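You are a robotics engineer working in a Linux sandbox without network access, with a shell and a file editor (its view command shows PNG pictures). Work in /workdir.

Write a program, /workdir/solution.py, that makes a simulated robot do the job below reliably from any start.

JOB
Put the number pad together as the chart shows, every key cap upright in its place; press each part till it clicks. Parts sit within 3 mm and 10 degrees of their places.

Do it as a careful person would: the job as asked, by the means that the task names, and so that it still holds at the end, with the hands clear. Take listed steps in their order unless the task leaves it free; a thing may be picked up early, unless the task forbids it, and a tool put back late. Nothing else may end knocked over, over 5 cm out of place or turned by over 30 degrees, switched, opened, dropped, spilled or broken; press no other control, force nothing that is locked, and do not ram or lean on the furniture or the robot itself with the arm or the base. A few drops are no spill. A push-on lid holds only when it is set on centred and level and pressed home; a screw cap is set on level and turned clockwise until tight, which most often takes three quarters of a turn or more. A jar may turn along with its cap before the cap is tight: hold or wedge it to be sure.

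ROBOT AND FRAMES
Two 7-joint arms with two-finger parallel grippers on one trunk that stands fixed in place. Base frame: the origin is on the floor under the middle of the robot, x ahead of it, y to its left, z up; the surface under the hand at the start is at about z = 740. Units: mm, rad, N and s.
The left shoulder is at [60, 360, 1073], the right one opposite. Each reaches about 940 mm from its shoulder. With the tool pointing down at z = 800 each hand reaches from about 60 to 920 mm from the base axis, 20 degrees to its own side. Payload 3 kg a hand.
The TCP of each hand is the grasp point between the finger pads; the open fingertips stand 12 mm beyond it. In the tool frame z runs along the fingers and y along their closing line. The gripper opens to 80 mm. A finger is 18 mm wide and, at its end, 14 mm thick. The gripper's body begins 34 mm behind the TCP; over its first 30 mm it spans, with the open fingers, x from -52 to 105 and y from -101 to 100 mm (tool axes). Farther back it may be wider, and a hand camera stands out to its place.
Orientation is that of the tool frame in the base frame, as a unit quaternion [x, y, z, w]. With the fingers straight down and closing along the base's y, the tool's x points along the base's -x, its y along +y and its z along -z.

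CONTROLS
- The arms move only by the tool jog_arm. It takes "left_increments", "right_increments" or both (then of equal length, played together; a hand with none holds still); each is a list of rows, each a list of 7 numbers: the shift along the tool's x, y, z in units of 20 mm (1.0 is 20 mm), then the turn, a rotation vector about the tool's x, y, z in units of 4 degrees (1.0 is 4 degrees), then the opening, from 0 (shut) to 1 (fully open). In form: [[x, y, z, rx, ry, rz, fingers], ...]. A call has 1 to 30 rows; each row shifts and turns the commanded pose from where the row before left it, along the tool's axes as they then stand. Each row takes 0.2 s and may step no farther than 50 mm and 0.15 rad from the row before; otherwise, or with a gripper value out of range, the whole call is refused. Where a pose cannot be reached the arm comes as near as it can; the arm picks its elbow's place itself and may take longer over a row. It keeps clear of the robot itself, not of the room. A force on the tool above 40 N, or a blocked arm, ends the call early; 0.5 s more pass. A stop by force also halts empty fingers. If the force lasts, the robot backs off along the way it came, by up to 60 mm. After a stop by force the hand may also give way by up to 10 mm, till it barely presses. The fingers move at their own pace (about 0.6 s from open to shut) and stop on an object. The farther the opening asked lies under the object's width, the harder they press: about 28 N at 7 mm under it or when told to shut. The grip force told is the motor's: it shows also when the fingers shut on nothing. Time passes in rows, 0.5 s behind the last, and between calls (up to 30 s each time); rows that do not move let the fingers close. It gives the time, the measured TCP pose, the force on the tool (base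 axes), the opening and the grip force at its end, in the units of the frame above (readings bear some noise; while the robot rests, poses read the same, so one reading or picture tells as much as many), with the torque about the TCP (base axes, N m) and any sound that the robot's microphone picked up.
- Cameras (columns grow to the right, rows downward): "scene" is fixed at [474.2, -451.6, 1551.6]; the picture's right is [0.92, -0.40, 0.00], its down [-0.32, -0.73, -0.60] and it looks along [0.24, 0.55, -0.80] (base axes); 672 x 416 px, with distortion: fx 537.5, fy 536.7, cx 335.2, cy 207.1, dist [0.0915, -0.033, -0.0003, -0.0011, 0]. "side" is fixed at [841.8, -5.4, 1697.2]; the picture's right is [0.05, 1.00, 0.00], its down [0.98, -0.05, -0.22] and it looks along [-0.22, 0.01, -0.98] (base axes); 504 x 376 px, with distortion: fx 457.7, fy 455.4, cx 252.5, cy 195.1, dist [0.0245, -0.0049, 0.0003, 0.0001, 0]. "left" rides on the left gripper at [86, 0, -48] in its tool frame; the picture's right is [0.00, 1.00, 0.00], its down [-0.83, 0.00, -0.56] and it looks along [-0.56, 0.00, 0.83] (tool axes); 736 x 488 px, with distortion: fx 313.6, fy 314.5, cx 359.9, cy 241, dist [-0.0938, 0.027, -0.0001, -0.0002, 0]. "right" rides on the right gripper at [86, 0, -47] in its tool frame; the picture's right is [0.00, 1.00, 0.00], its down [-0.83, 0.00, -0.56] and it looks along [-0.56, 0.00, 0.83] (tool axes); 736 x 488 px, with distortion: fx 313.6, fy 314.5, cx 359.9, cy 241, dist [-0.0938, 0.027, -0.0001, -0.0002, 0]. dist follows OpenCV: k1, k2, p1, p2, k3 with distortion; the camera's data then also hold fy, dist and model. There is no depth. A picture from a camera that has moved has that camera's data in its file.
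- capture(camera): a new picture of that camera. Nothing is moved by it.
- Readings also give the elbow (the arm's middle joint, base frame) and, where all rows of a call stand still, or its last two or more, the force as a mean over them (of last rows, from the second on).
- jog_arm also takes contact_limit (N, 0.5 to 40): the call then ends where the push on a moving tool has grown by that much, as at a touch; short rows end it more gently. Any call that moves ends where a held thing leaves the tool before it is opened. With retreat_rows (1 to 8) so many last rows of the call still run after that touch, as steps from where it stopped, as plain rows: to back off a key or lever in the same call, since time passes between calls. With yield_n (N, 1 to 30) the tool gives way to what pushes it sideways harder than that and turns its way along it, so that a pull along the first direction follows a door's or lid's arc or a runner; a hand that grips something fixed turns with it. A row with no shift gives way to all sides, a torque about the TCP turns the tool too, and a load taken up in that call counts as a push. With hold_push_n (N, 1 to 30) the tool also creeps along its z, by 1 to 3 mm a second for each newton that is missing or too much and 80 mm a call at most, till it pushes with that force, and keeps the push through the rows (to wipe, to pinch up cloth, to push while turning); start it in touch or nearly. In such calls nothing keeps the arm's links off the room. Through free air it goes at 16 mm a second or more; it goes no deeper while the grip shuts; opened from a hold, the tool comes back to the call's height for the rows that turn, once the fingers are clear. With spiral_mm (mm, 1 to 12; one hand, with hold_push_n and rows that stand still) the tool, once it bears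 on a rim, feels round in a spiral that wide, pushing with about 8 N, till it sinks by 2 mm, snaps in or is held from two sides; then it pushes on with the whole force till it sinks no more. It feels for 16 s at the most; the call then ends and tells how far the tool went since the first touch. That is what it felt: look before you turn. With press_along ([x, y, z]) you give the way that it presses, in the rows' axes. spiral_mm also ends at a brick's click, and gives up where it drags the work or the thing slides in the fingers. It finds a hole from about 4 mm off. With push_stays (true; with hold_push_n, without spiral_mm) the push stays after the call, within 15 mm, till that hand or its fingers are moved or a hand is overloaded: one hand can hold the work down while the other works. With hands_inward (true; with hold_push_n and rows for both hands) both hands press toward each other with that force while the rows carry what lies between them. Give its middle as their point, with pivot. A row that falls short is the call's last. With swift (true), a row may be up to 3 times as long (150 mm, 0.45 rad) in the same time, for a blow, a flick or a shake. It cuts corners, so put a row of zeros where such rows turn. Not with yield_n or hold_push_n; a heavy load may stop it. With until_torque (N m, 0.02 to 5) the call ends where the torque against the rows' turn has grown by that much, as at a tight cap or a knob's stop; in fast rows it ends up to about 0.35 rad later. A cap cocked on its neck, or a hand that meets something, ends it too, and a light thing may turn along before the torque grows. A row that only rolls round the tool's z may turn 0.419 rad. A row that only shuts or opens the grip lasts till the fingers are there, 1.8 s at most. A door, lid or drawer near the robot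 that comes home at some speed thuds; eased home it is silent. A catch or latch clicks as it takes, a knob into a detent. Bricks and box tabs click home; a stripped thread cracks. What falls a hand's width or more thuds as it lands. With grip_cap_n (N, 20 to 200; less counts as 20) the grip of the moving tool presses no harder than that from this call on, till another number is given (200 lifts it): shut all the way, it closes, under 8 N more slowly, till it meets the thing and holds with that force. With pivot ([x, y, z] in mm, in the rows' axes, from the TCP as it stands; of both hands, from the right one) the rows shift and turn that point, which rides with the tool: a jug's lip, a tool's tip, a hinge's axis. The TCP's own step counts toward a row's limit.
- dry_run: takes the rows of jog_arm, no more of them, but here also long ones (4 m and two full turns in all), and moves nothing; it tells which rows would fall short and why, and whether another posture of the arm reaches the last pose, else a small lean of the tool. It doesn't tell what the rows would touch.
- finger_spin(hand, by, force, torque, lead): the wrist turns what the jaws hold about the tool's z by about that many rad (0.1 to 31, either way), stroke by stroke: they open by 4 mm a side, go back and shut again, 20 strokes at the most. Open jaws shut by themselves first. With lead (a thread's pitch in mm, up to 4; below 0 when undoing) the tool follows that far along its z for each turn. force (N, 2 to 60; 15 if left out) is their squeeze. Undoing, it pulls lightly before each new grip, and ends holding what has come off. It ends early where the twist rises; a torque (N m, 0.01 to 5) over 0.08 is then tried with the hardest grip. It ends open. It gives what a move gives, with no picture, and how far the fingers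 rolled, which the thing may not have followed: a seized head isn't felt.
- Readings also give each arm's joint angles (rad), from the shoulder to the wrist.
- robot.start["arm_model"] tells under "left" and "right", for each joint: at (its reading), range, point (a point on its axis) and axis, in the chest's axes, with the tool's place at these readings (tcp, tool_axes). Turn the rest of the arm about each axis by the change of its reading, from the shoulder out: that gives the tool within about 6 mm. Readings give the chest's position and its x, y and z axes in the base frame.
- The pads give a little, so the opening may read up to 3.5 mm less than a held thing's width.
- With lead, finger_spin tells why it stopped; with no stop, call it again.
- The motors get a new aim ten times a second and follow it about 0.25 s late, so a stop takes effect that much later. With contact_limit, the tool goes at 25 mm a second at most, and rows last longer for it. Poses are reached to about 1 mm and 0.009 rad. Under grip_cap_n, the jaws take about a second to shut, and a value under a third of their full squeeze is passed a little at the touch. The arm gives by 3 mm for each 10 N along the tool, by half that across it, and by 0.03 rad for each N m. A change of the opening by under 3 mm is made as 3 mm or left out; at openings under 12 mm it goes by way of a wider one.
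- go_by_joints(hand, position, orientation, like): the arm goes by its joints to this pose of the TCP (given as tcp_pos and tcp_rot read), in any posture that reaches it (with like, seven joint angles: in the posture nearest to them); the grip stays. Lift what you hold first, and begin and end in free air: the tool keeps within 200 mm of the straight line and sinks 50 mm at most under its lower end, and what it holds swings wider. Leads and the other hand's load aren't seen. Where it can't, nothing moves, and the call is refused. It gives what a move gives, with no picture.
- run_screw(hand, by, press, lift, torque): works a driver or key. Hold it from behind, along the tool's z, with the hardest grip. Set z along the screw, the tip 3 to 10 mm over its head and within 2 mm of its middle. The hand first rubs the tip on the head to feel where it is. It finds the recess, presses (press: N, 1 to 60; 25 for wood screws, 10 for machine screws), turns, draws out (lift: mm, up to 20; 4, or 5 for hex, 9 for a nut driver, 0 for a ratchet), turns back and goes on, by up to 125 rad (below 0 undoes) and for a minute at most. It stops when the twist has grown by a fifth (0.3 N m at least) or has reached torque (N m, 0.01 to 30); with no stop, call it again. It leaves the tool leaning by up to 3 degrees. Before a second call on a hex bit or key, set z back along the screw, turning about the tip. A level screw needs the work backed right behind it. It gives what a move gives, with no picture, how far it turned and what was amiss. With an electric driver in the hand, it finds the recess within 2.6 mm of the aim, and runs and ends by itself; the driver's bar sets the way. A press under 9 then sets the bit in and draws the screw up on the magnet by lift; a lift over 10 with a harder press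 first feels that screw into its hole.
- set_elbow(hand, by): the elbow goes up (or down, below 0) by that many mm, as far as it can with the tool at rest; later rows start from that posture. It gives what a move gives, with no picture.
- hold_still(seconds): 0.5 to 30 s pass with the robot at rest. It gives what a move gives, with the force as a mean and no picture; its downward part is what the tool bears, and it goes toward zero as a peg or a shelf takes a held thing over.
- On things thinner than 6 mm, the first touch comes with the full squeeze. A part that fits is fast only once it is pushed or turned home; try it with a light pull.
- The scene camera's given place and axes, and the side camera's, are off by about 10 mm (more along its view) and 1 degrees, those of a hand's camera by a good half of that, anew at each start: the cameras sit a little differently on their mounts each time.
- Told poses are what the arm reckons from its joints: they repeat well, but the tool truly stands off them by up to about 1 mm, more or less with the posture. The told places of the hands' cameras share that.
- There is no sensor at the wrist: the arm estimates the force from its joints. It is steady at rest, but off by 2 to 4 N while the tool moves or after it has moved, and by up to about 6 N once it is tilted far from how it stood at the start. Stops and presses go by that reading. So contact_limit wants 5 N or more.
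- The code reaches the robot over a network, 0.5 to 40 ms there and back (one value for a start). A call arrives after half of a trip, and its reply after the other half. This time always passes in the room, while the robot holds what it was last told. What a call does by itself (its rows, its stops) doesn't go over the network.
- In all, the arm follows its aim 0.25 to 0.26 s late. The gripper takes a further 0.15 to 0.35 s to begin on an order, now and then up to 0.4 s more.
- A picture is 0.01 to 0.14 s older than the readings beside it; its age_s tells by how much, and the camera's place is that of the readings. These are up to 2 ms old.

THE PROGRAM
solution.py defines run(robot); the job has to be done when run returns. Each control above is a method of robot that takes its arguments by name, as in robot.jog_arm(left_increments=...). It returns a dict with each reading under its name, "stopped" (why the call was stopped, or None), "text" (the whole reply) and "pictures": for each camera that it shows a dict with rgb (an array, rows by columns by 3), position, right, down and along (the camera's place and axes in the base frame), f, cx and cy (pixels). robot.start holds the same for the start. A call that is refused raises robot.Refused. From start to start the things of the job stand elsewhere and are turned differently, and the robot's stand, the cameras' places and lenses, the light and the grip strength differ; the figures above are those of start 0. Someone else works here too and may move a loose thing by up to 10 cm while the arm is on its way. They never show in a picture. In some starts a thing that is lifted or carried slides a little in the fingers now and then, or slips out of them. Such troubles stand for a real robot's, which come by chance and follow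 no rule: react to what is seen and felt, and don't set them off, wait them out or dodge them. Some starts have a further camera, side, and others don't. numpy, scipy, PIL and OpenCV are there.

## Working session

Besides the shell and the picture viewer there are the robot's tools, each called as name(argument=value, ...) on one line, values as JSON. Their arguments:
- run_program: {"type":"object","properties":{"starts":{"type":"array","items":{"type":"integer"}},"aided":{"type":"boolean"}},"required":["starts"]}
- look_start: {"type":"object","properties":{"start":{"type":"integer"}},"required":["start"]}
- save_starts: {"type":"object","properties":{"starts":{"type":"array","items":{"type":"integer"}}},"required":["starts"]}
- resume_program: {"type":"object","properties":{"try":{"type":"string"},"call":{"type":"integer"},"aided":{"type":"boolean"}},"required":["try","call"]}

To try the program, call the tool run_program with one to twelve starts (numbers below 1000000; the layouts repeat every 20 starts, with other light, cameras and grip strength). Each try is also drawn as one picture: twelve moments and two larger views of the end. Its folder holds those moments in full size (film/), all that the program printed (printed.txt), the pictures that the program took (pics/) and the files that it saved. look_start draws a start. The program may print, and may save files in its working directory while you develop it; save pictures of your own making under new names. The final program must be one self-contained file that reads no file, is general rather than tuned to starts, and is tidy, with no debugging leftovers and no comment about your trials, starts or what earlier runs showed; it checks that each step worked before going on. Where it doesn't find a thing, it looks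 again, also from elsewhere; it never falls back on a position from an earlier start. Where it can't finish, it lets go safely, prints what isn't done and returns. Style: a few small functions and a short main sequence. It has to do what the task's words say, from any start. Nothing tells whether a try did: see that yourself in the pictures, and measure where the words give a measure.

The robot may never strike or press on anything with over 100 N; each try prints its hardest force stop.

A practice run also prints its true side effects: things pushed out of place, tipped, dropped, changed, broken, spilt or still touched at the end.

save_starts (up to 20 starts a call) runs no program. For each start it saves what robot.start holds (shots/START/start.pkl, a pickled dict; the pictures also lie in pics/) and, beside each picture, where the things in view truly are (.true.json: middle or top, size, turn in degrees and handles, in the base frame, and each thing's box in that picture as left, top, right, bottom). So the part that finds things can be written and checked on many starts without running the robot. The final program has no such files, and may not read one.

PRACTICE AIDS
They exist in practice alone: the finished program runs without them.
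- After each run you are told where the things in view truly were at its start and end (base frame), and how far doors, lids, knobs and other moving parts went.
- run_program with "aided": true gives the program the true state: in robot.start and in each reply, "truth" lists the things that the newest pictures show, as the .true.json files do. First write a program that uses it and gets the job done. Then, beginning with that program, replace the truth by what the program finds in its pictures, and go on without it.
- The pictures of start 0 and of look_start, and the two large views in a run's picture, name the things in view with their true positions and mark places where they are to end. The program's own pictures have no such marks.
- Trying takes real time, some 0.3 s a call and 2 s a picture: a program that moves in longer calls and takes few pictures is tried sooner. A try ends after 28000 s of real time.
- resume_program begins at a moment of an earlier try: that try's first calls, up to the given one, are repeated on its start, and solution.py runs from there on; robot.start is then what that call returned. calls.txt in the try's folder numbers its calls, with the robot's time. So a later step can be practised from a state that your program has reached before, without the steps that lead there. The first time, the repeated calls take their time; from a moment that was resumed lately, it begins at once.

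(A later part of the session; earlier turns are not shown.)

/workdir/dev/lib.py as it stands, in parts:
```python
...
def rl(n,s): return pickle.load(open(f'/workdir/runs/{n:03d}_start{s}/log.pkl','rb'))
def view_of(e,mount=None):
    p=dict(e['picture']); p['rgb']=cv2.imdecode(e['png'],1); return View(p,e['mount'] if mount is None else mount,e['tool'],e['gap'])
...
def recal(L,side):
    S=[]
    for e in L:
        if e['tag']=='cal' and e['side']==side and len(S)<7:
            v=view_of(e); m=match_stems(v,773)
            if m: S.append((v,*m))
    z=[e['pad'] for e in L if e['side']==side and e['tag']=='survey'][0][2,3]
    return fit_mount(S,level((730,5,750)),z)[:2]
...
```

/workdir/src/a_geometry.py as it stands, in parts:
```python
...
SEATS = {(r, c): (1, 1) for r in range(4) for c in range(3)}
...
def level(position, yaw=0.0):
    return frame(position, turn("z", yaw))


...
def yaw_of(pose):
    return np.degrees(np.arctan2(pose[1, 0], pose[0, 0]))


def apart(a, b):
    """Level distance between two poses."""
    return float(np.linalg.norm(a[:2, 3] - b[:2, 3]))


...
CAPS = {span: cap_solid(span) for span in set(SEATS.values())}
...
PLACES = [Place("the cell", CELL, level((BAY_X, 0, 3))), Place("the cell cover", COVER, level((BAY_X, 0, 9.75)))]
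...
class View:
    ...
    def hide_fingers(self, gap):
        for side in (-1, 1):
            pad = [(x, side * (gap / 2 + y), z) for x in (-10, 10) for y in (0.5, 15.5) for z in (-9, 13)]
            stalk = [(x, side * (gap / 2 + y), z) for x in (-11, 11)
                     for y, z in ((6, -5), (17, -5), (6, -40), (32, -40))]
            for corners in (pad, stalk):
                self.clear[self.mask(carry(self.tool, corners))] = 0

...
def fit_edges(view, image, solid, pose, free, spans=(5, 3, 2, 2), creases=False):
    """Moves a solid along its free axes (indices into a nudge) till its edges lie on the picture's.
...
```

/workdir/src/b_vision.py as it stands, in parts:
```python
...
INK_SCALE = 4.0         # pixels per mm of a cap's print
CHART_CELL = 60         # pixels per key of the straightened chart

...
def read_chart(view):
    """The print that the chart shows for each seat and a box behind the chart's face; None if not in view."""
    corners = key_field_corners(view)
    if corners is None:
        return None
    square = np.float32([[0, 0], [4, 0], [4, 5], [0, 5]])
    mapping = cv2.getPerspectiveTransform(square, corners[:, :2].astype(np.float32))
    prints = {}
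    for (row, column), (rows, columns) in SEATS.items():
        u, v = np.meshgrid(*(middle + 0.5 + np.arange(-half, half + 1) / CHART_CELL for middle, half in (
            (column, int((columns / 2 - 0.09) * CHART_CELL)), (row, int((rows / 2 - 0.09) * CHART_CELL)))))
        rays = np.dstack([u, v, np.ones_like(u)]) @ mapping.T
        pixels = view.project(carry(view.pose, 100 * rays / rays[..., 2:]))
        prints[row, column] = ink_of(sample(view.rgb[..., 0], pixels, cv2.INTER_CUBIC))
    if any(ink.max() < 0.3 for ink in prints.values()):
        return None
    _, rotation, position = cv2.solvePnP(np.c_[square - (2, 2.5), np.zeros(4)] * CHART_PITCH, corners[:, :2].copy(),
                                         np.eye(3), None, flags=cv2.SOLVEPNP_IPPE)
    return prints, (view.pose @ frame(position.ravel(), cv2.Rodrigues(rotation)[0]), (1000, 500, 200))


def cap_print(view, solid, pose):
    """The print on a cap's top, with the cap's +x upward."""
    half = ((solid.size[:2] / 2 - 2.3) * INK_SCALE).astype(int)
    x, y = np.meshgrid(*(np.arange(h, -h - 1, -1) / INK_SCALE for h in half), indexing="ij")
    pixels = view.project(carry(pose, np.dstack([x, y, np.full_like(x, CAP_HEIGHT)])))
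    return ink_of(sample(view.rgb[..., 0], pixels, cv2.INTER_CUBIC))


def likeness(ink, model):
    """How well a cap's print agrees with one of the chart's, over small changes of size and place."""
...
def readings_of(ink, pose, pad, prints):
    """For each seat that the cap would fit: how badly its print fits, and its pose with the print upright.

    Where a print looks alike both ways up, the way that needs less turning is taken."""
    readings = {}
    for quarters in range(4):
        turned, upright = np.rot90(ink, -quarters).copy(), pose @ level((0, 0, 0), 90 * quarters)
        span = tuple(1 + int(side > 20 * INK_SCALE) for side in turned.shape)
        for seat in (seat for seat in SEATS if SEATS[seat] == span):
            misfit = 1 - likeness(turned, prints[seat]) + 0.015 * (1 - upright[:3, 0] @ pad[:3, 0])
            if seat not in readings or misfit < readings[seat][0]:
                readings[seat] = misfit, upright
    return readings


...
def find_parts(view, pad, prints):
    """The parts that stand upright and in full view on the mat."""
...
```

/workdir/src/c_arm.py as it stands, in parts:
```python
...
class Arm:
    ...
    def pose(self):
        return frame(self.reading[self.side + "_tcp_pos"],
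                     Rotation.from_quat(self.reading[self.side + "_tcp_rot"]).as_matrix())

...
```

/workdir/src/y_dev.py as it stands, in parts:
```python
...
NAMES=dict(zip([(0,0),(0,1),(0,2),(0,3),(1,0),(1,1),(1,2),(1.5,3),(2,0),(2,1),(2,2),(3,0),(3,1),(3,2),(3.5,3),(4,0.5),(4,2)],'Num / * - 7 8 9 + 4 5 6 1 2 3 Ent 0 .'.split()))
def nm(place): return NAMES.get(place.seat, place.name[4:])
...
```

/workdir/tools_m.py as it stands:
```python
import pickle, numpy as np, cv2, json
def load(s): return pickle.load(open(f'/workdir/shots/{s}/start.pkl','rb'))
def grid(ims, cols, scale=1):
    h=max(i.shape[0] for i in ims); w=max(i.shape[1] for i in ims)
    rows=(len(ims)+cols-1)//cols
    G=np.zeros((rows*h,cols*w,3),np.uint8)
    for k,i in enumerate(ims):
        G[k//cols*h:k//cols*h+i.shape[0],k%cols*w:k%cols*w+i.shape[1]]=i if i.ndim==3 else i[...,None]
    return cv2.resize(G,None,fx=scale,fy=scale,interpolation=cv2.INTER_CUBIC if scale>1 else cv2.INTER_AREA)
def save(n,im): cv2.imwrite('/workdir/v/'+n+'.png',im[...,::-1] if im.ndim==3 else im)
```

View /workdir/v/a.png

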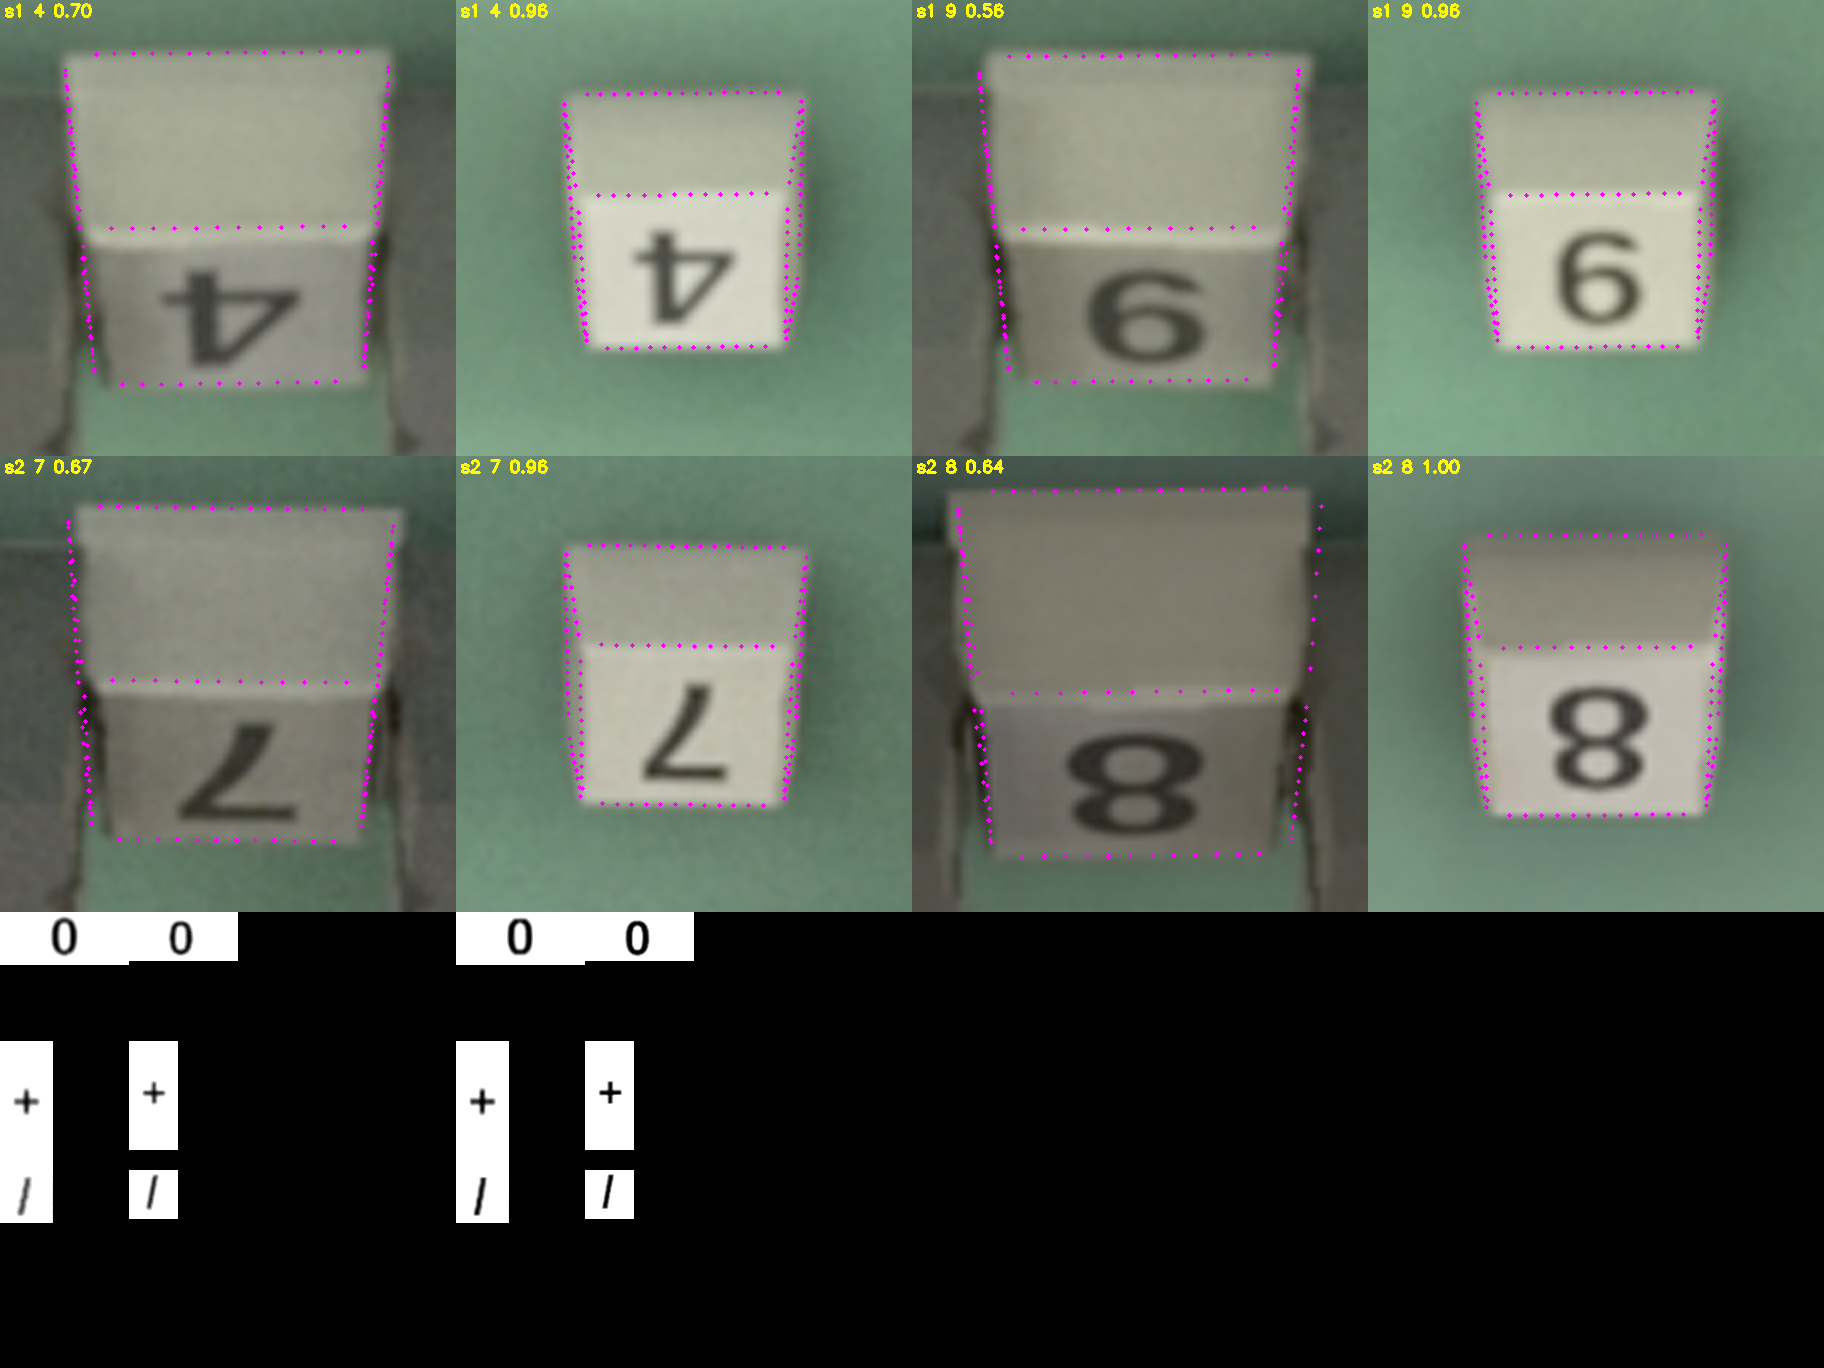

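```bash
cd /workdir; python - <<'E'
p='src/a_geometry.py'; s=open(p).read()
s=s.replace("for y in (0.5, 15.5) for z in (-9, 13)]","for y in (-1, 15.5) for z in (-9, 13)]")
open(p,'w').write(s)
p='src/b_vision.py'; s=open(p).read()
s=s.replace("square = np.float32([[0, 0], [4, 0], [4, 5], [0, 5]])","square = np.float32([2, 2.5] + np.array([[-1, -1], [1, -1], [1, 1], [-1, 1]]) * (np.array([2, 2.5]) - KEY_MARGIN))")
s=s.replace("CHART_CELL = 60 ","KEY_MARGIN = 0.04       # between a key of the chart and the edge of its square, in squares\nCHART_CELL = 60 ")
s=s.replace("0.015 * (1 - upright","0.03 * (1 - upright")
open(p,'w').write(s)
E
cat > dev/t17.py <<'E'
import lib
from lib import *
data=[]
for s in (1,2):
    L=rl(15,s); cv=[view_of(e) for e in L if e['tag']=='chart'][-1]; ch=read_chart(cv)[0]
    for seat,t in NAMES.items():
        i=[k for k,e in enumerate(L) if e['tag']=='over '+t][-1]; v=view_of(L[i]); p=L[i]['pad']
        f=min(find_parts(v,p,ch),key=lambda f:apart(f.pose,v.tool)); pose=f.readings[seat][1]
        if pose[0,0]<-0.5: pose=pose@level((0,0,0),180)
        data.append((s,seat,cap_print(v,CAPS[SEATS[seat]],pose),cv))
for m in (0,0.03,0.045,0.06,0.075):
    lib.KEY_MARGIN=m; C={}; out=[]; tot=0
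    for s,seat,ink,cv in data:
        if s not in C: C[s]=read_chart(cv)[0]
        a,b=likeness(ink,C[s][seat]),likeness(ink[::-1,::-1].copy(),C[s][seat]); tot+=1-a
        if NAMES[seat] in '0/+81-': out.append(f"{NAMES[seat]}:{a-b:.3f}")
    print(m,round(tot,3),' '.join(out))
for creases in (True,False):
  for s in (1,2):
    L=rl(15,s); C={sd:recal(L,sd) for sd in ('left','right')}; out=[]; g=[]
    for i,e in enumerate(L):
        if e['tag']=='hover':
            m,p=C[e['side']]; t=L[i-2]['tag'][5:]; pl=[q for q in PLACES if nm(q)==t][0]
            v0=view_of(L[i-2],m); ch=read_chart([view_of(e) for e in L if e['tag']=='chart'][-1])[0]
            f=min(find_parts(v0,p,ch),key=lambda f:apart(f.pose,v0.tool)); pose=f.readings[pl.seat][1] if pl.seat else f.pose
            v=view_of(L[i-1],m); ty=yaw_of(v.tool); yaw=ty+90*round((yaw_of(pose)-ty)/90)
            loc=np.linalg.inv(v.tool)@level(pose[:3,3],yaw); 
            if pl.seat: loc[1,3]=0
            exp=v.tool@loc
            a,sa=fit_edges(v,v.rgb,pl.solid,exp,(0,1),(4,2,2),creases); ih=np.linalg.inv(v.tool)@a
            v=view_of(e,m); b,sb=fit_edges(v,v.rgb,pl.solid,v.tool@ih,(0,1),(4,2,2),creases); d=(np.linalg.inv(v.tool)@b-ih)[:2,3]
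            g.append(f"{t}:{(ih-loc)[0,3]:.1f},{(ih-loc)[1,3]:.1f}({sa:.1f})"); out.append(f"{t}:{d[0]:.1f},{d[1]:.1f}({sb:.1f})")
    print(creases,s,'grip',' '.join(g)); print('     hover',' '.join(out))
E
cd dev; python t17.py
```

```text
0 1.245 /:0.055 -:0.992 8:0.095 +:0.223 1:0.047 0:-0.036 /:0.084 -:0.979 8:0.129 +:0.320 1:0.087 0:-0.021
0.03 0.819 /:0.032 -:0.986 8:0.074 +:0.186 1:0.080 0:-0.002 /:0.042 -:0.974 8:0.084 +:0.287 1:0.131 0:0.015
0.045 0.796 /:0.032 -:0.964 8:0.058 +:0.159 1:0.091 0:0.028 /:0.031 -:0.972 8:0.071 +:0.272 1:0.135 0:0.022
0.06 0.937 /:0.004 -:0.903 8:0.039 +:0.144 1:0.107 0:0.042 /:0.018 -:0.937 8:0.062 +:0.247 1:0.151 0:0.046
0.075 1.212 /:-0.001 -:0.794 8:0.038 +:0.127 1:0.120 0:0.072 /:0.010 -:0.839 8:0.045 +:0.218 1:0.174 0:0.054
True 1 grip cell cover:-0.7,0.2(0.6) -:-1.1,0.0(0.7) Num:0.9,0.0(0.9) *:-0.1,0.0(0.7) /:-0.6,0.0(0.4) 9:-0.3,0.0(0.8) 7:0.4,0.0(0.8) 4:0.3,0.0(0.8) 0:-1.2,0.0(0.7) .:0.6,0.0(0.5) 3:-0.3,0.0(0.8) Ent:0.8,0.0(0.8) 5:0.2,0.0(0.4) +:-0.4,0.7(0.9) 8:-1.2,0.0(0.7) 6:0.2,0.0(0.8) 2:0.2,0.0(0.9)
     hover cell cover:0.0,0.3(0.7) -:0.1,0.0(0.7) Num:-0.1,0.0(0.7) *:0.1,0.0(0.7) /:0.0,0.0(0.7) 9:0.0,0.0(0.7) 7:0.0,0.0(0.7) 4:1.0,0.0(0.3) 0:-0.3,0.0(0.5) .:-0.1,0.0(0.6) 3:-0.2,0.0(0.6) Ent:-0.2,-0.0(0.7) 5:0.1,0.0(0.5) +:-0.4,-0.2(0.6) 8:-1.6,0.0(0.6) 6:-1.0,0.0(0.3) 2:-0.1,0.0(0.7)
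True 2 grip cell:-1.3,-0.6(0.6) cell cover:0.4,0.3(0.8) -:0.1,0.0(0.9) Num:0.2,0.0(0.9) *:1.0,-0.0(0.8) /:0.5,0.0(0.7) 9:-0.6,0.0(0.7) 7:-0.2,0.0(0.9) 4:0.2,0.0(0.7) 0:0.1,0.0(1.0) .:0.9,0.0(0.8) 1:-0.3,0.0(0.8) 3:0.4,0.0(1.0) Ent:0.4,0.0(0.9) 5:-0.4,0.0(0.7) +:0.3,0.1(1.0) 8:0.6,0.0(0.9) 6:0.3,0.0(0.9) 2:0.2,0.0(1.0)
     hover cell:0.6,0.0(0.6) cell cover:-0.1,-0.0(0.7) -:0.0,0.0(0.8) Num:-0.0,-0.0(0.7) *:0.0,-0.0(0.7) /:0.1,0.0(0.7) 9:-0.0,0.0(0.5) 7:-1.1,-0.0(0.6) 4:0.0,0.0(0.4) 0:-0.2,0.0(0.6) .:-0.0,-0.0(0.7) 1:-0.2,0.0(0.7) 3:-0.1,0.0(0.6) Ent:-0.0,-0.0(0.7) 5:0.0,0.0(0.5) +:-1.4,-0.0(0.7) 8:-1.1,0.0(0.3) 6:-0.1,0.0(0.7) 2:0.0,0.0(0.7)
False 1 grip cell cover:-0.9,0.2(0.7) -:-1.0,0.0(0.9) Num:0.9,0.0(1.0) *:0.1,0.0(1.0) /:-0.5,0.0(0.6) 9:-0.2,0.0(0.7) 7:0.4,0.0(0.9) 4:0.3,0.0(0.9) 0:-1.2,0.0(0.5) .:0.5,0.0(0.6) 3:-0.3,0.0(0.6) Ent:0.7,0.0(0.9) 5:0.4,0.0(0.7) +:-0.4,0.8(0.9) 8:-1.2,0.0(0.6) 6:0.2,0.0(0.8) 2:0.2,0.0(0.9)
     hover cell cover:0.1,0.3(0.7) -:0.0,0.0(1.0) Num:-0.0,0.0(1.0) *:0.0,0.0(1.0) /:0.0,0.0(1.0) 9:0.0,0.0(1.0) 7:0.1,0.0(1.0) 4:1.4,0.0(0.7) 0:0.0,0.0(0.8) .:0.0,0.0(0.9) 3:-0.2,0.0(0.9) Ent:-0.1,-0.0(1.0) 5:0.1,0.0(0.6) +:-0.1,-0.1(0.9) 8:-0.1,0.0(0.6) 6:-0.1,0.0(0.5) 2:-0.0,0.0(1.0)
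False 2 grip cell:-1.3,-0.6(0.6) cell cover:0.4,0.3(0.8) -:0.1,0.0(1.0) Num:0.2,0.0(1.0) *:1.0,-0.0(1.0) /:0.5,0.0(1.0) 9:-0.6,0.0(0.8) 7:-0.2,0.0(1.0) 4:0.3,0.0(1.0) 0:0.1,0.0(1.0) .:0.8,0.0(1.0) 1:-0.3,0.0(0.7) 3:0.4,0.0(1.0) Ent:0.4,0.0(1.0) 5:-0.3,0.0(1.0) +:0.3,0.2(1.0) 8:0.6,0.0(1.0) 6:0.3,0.0(0.9) 2:0.2,0.0(1.0)
     hover cell:0.6,0.0(0.6) cell cover:0.0,0.0(0.7) -:0.1,0.0(1.0) Num:0.0,0.0(1.0) *:0.0,0.0(1.0) /:0.1,0.0(1.0) 9:0.1,0.0(0.8) 7:0.1,0.0(0.5) 4:0.1,0.0(0.6) 0:0.0,0.0(0.9) .:0.1,0.0(1.0) 1:-0.1,0.0(1.0) 3:0.0,0.0(0.9) Ent:0.0,0.0(1.0) 5:0.1,0.0(0.9) +:-0.0,-0.1(0.6) 8:0.0,0.0(0.9) 6:-0.0,0.0(1.0) 2:0.1,0.0(1.0)
```

```bash
cd /workdir && ls && cat build.sh && wc -l src/*.py && cat src/a_geometry.py
```

```text
build.sh
dev
pics
runs
shots
solution.py
src
start0
tools_m.py
v
#!/bin/bash
cd /workdir; cat src/[a-z]_*.py > solution.py; python -c "import ast;ast.parse(open('solution.py').read())"
  271 src/a_geometry.py
  296 src/b_vision.py
  136 src/c_arm.py
   84 src/d_setup.py
   62 src/e_bench.py
  202 src/f_handling.py
   24 src/y_dev.py
   37 src/z_run.py
 1112 total
"""Puts a number pad together: cell, cell cover, then the key caps as the chart shows them."""
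from dataclasses import dataclass
from itertools import product

import cv2
import numpy as np
from scipy import ndimage
from scipy.optimize import least_squares, linear_sum_assignment
from scipy.spatial.transform import Rotation

# Sizes of the pad and its parts in mm. Heights count from the mat. The pad's frame lies under the
# middle of the key field, with x toward the cell bay and y to the left.
PITCH = 19.05
STEM_Z = 23.1                       # where the red of a stem appears to be
STEM_TOP = 24.2
CAP_SEAT_Z = 22.2                   # underside of a cap that is home
CAP_HEIGHT = 10.0
BAY_X = 66.6
PAD_MIDDLE_X = 11.0
PAD_SIZE = (154.0, 108.0, 33.0)     # with its corner brackets and its caps
CHART_PITCH = 37.0

# The key places as (row, column) of their stems, with the rows and columns that the cap spans.
SEATS = {(r, c): (1, 1) for r in range(4) for c in range(3)}
SEATS.update({(0, 3): (1, 1), (1.5, 3): (2, 1), (3.5, 3): (2, 1), (4, 0.5): (1, 2), (4, 2): (1, 1)})

# The hand, in the tool's frame.
TIP = 12.1
FINGER_WIDTH = 18.0
FINGER_THICK = 14.0
CAMERA_AT = np.array([86.0, 0.0, -47.5])
CAMERA_AXES = np.array([[0.0, -0.829, -0.559], [1.0, 0.0, 0.0], [0.0, -0.559, 0.829]])
DOWN = np.diag([-1.0, 1.0, -1.0])
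UP = np.array([0.0, 0.0, 1.0])


# ---------------------------------------------------------------- geometry

def turn(axis, degrees):
    return Rotation.from_euler(axis, degrees, degrees=True).as_matrix()


def frame(position=(0, 0, 0), rotation=np.eye(3)):
    pose = np.eye(4)
    pose[:3, :3], pose[:3, 3] = rotation, position
    return pose


def level(position, yaw=0.0):
    return frame(position, turn("z", yaw))


def shifted(pose, shift):
    return frame(pose[:3, 3] + shift, pose[:3, :3])


def nudged(pose, step):
    """The pose moved by a shift and a rotation vector, both in its own axes."""
    return pose @ frame(step[:3], Rotation.from_rotvec(step[3:]).as_matrix())


def carry(pose, points):
    return np.asarray(points, float) @ pose[:3, :3].T + pose[:3, 3]


def yaw_of(pose):
    return np.degrees(np.arctan2(pose[1, 0], pose[0, 0]))


def apart(a, b):
    """Level distance between two poses."""
    return float(np.linalg.norm(a[:2, 3] - b[:2, 3]))


def stem_point(seat, z=STEM_Z):
    return np.array([(2 - seat[0]) * PITCH, (1.5 - seat[1]) * PITCH, z])


def rectangle(length, width, z):
    return np.array([[1, 1, 0], [-1, 1, 0], [-1, -1, 0], [1, -1, 0]]) * [length / 2, width / 2, 0] + [0, 0, z]


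def room(points, boxes):
    """The least distance from the points to boxes given as (pose under the middle, size); below 0 inside."""
    distances = [(np.abs(carry(np.linalg.inv(pose), points) - size * UP / 2) - np.divide(size, 2)).max(axis=1).min()
                 for pose, size in boxes]
    return min(distances, default=np.inf)


class Solid:
    """A convex part, spanned by two rings of corners; its frame lies under its middle."""

    def __init__(self, first, second):
        n = len(first)
        self.corners = np.vstack([first, second])
        self.size = np.ptp(self.corners, axis=0)
        self.middle = self.corners.mean(axis=0)
        self.round = n > 4
        faces = [[i, (i + 1) % n, n + i] for i in range(n)] + [[0, 1, 2], [n, n + 1, n + 2]]
        a, b, c = (self.corners[k] for k in np.transpose(faces))
        normals = np.cross(b - a, c - a)
        normals *= np.sign(np.sum(normals * (a - self.middle), axis=1))[:, None]
        self.normals = normals / np.linalg.norm(normals, axis=1)[:, None]
        self.offsets = np.sum(self.normals * a, axis=1)
        self.edges = [edge for i in range(n) for edge in (
            (i, (i + 1) % n, i, n), (n + i, n + (i + 1) % n, i, n + 1), (i, n + i, i, (i - 1) % n))]

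    def edge_points(self, eye, creases):
        """Points along the edges that show from the eye, and the edges' directions there."""
        facing = self.normals @ eye > self.offsets
        points, directions = [], []
        for i, j, one, other in self.edges:
            if facing[one] != facing[other] or (creases and facing[one] and not self.round):
                run = self.corners[j] - self.corners[i]
                length = np.linalg.norm(run)
                count = max(1, min(24, int(length / 1.2)))
                shares = np.linspace(0.1, 0.9, count) if count > 1 else [0.5]
                points += [self.corners[i] + share * run for share in shares]
                directions += [run / length] * count
        return np.array(points), np.array(directions)


def cap_solid(span):
    length, width = (18.0 + PITCH * (n - 1) for n in span)
    return Solid(rectangle(length, width, 0), rectangle(length - 3, width - 3, CAP_HEIGHT))


def cell_solid():
    angles = np.linspace(0, 2 * np.pi, 20, endpoint=False)
    ring = np.c_[7 * np.sin(angles), np.zeros(20), 7 + 7 * np.cos(angles)]
    return Solid(ring - [0, 23.3, 0], ring + [0, 25, 0])


CAPS = {span: cap_solid(span) for span in set(SEATS.values())}
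CELL = cell_solid()                 # its red end lies toward -y
COVER = Solid(rectangle(27, 87.5, 0), rectangle(27, 87.5, 10.5))


@dataclass(eq=False)
class Place:
    """Where a part belongs; the pose is that of the part when home, in the pad's frame."""
    name: str
    solid: Solid
    pose: np.ndarray
    seat: tuple = None


# The caps go on in an order that leaves the fingers room beside all but the last three.
CAP_ORDER = [(0, 3), (0, 0), (0, 2), (0, 1), (1, 2), (1, 0), (2, 0), (4, 0.5), (4, 2), (3, 0), (3, 2), (3.5, 3),
             (2, 1), (1.5, 3), (1, 1), (2, 2), (3, 1)]
PLACES = [Place("the cell", CELL, level((BAY_X, 0, 3))), Place("the cell cover", COVER, level((BAY_X, 0, 9.75)))]
PLACES += [Place(f"the cap in row {int(seat[0]) + 1}, column {int(seat[1]) + 1}", CAPS[SEATS[seat]],
                 level(stem_point(seat, CAP_SEAT_Z)), seat) for seat in CAP_ORDER]


# ---------------------------------------------------------------- pictures

class View:
    """A picture with its camera. A hand's camera is placed from the tool and corrected by the mount."""

    def __init__(self, picture, mount=np.zeros(6), tool=None, gap=None):
        self.rgb = np.asarray(picture["rgb"], np.float32)[..., :3]
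        self.focal = np.array([picture["f"], picture.get("fy", picture["f"])])
        self.centre = np.array([picture["cx"], picture["cy"]])
        self.dist = np.array(picture.get("dist", [0.0] * 5), float)
        u, _, v = np.linalg.svd(np.transpose([picture["right"], picture["down"], picture["along"]]))
        position = picture["position"] if tool is None else tool[:3, 3] + u @ v @ CAMERA_AXES.T @ CAMERA_AT
        self.told = frame(position, u @ v)
        self.pose = nudged(self.told, mount)
        self.tool = tool
        self.clear = np.ones(self.rgb.shape[:2], np.uint8)
        if tool is not None:
            self.hide_fingers(gap)

    def hide_fingers(self, gap):
        for side in (-1, 1):
            pad = [(x, side * (gap / 2 + y), z) for x in (-10, 10) for y in (-1, 15.5) for z in (-9, 13)]
            stalk = [(x, side * (gap / 2 + y), z) for x in (-11, 11)
                     for y, z in ((6, -5), (17, -5), (6, -40), (32, -40))]
            for corners in (pad, stalk):
                self.clear[self.mask(carry(self.tool, corners))] = 0

    def project(self, points, pose=None):
        pose = self.pose if pose is None else pose
        local = (np.asarray(points, float) - pose[:3, 3]) @ pose[:3, :3]
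        xy = local[..., :2] / np.maximum(local[..., 2:], 1.0)
        k1, k2, p1, p2, _ = self.dist
        r2 = np.minimum(np.sum(xy ** 2, axis=-1, keepdims=True), 4.0)
        skew = 2 * xy[..., :1] * xy[..., 1:] * [p1, p2] + (r2 + 2 * xy ** 2) * [p2, p1]
        return (xy * (1 + k1 * r2 + k2 * r2 ** 2) + skew) * self.focal + self.centre

    def straighten(self, pixels):
        """Pixels as directions (x, y, 1) in the camera's frame."""
        matrix = np.array([[self.focal[0], 0, self.centre[0]], [0, self.focal[1], self.centre[1]], [0, 0, 1]])
        xy = cv2.undistortPointsIter(np.asarray(pixels, float).reshape(-1, 1, 2), matrix, self.dist,
                                     None, None, (cv2.TERM_CRITERIA_COUNT, 20, 0)).reshape(-1, 2)
        return np.c_[xy, np.ones(len(xy))]

    def on_plane(self, pixels, z):
        rays = self.straighten(pixels) @ self.pose[:3, :3].T
        eye = self.pose[:3, 3]
        return eye + rays * ((z - eye[2]) / np.minimum(rays[:, 2], -1e-3))[:, None]

    def mask(self, points):
        """The part of the picture that a convex body with these corners covers."""
        canvas = np.zeros(self.rgb.shape[:2], np.uint8)
        hull = cv2.convexHull(np.clip(self.project(points) * 16, -1e5, 1e5).astype(np.int32))
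        return cv2.fillConvexPoly(canvas, hull, 1, shift=4).astype(bool)

    def shows(self, points):
        return sample(self.clear, self.project(points), cv2.INTER_NEAREST, cv2.BORDER_CONSTANT) > 0


def sample(image, pixels, method=cv2.INTER_LINEAR, border=cv2.BORDER_REPLICATE):
    pixels = np.asarray(pixels, np.float32)
    grid = pixels if pixels.ndim == 3 else pixels[None]
    values = cv2.remap(image, grid[..., 0], grid[..., 1], method, borderMode=border)
    return values if pixels.ndim == 3 else values[0]


def blobs(mask, least):
    """The connected patches of a mask that have at least so many pixels, largest first."""
    _, labels, stats, _ = cv2.connectedComponentsWithStats(mask.astype(np.uint8), connectivity=4)
    areas = stats[1:, cv2.CC_STAT_AREA]
    return [labels == i + 1 for i in np.argsort(-areas) if areas[i] >= least]


def pixels_of(mask):
    return np.argwhere(mask)[:, ::-1].astype(float)


def edge_offsets(view, image, points, directions, span):
    """For each edge point: its pixel, the edge's normal, and how far along it the picture's edge lies."""
    pixels = view.project(points)
    along = view.project(points + 0.5 * directions) - pixels
    normals = along[:, ::-1] * [1, -1] / (np.linalg.norm(along, axis=1)[:, None] + 1e-9)
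    steps = np.arange(-span - 1.75, span + 2, 0.5)
    profile = np.atleast_3d(sample(image, pixels[:, None] + steps[None, :, None] * normals[:, None]))
    slope = np.linalg.norm(profile[:, 3:] - profile[:, :-3], axis=2)
    steps = steps[3:] - 0.75
    peak = 2 + np.argmax((slope * np.exp(-0.5 * (steps / span) ** 2))[:, 2:-2], axis=1)
    rows = np.arange(len(points))
    before, top, after = (slope[rows, peak + k] for k in (-2, 0, 2))
    between = np.clip(0.5 * (after - before) / np.maximum(2 * top - before - after, 1e-3), -1, 1)
    return pixels, normals, steps[peak] + between, top


def fit_edges(view, image, solid, pose, free, spans=(5, 3, 2, 2), creases=False):
    """Moves a solid along its free axes (indices into a nudge) till its edges lie on the picture's.

    Returns the pose and the share of the visible edge points that the picture confirms."""
    units = np.eye(6)[list(free)] * [1, 1, 1, 0.1, 0.1, 0.1]
    share = 0.0
    for span in spans:
        local, directions = solid.edge_points(carry(np.linalg.inv(pose), view.pose[:3, 3]), creases)
        seen = view.shows(carry(pose, local))
        if seen.sum() < 12:
            return pose, 0.0
        local, directions = local[seen], directions[seen] @ pose[:3, :3].T
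        pixels, normals, offsets, strength = edge_offsets(view, image, carry(pose, local), directions, span)
        slopes = np.transpose([np.sum((view.project(carry(nudged(pose, 0.1 * unit), local)) - pixels)
                                      * normals, axis=1) * 10 for unit in units])
        trust = np.clip(strength / 10 - 0.3, 0, 1)
        misfit = offsets
        for scale in (span, span / 2, max(span / 4, 0.4), max(span / 6, 0.4)):
            weighted = slopes * (trust / (1 + (misfit / scale) ** 2))[:, None]
            step = np.linalg.solve(weighted.T @ slopes + 0.5 * np.eye(len(units)), weighted.T @ offsets)
            misfit = offsets - slopes @ step
        pose = nudged(pose, step @ units)
        share = float(np.mean((np.abs(misfit) < 0.8) & (trust > 0.2)))
    return pose, share
```

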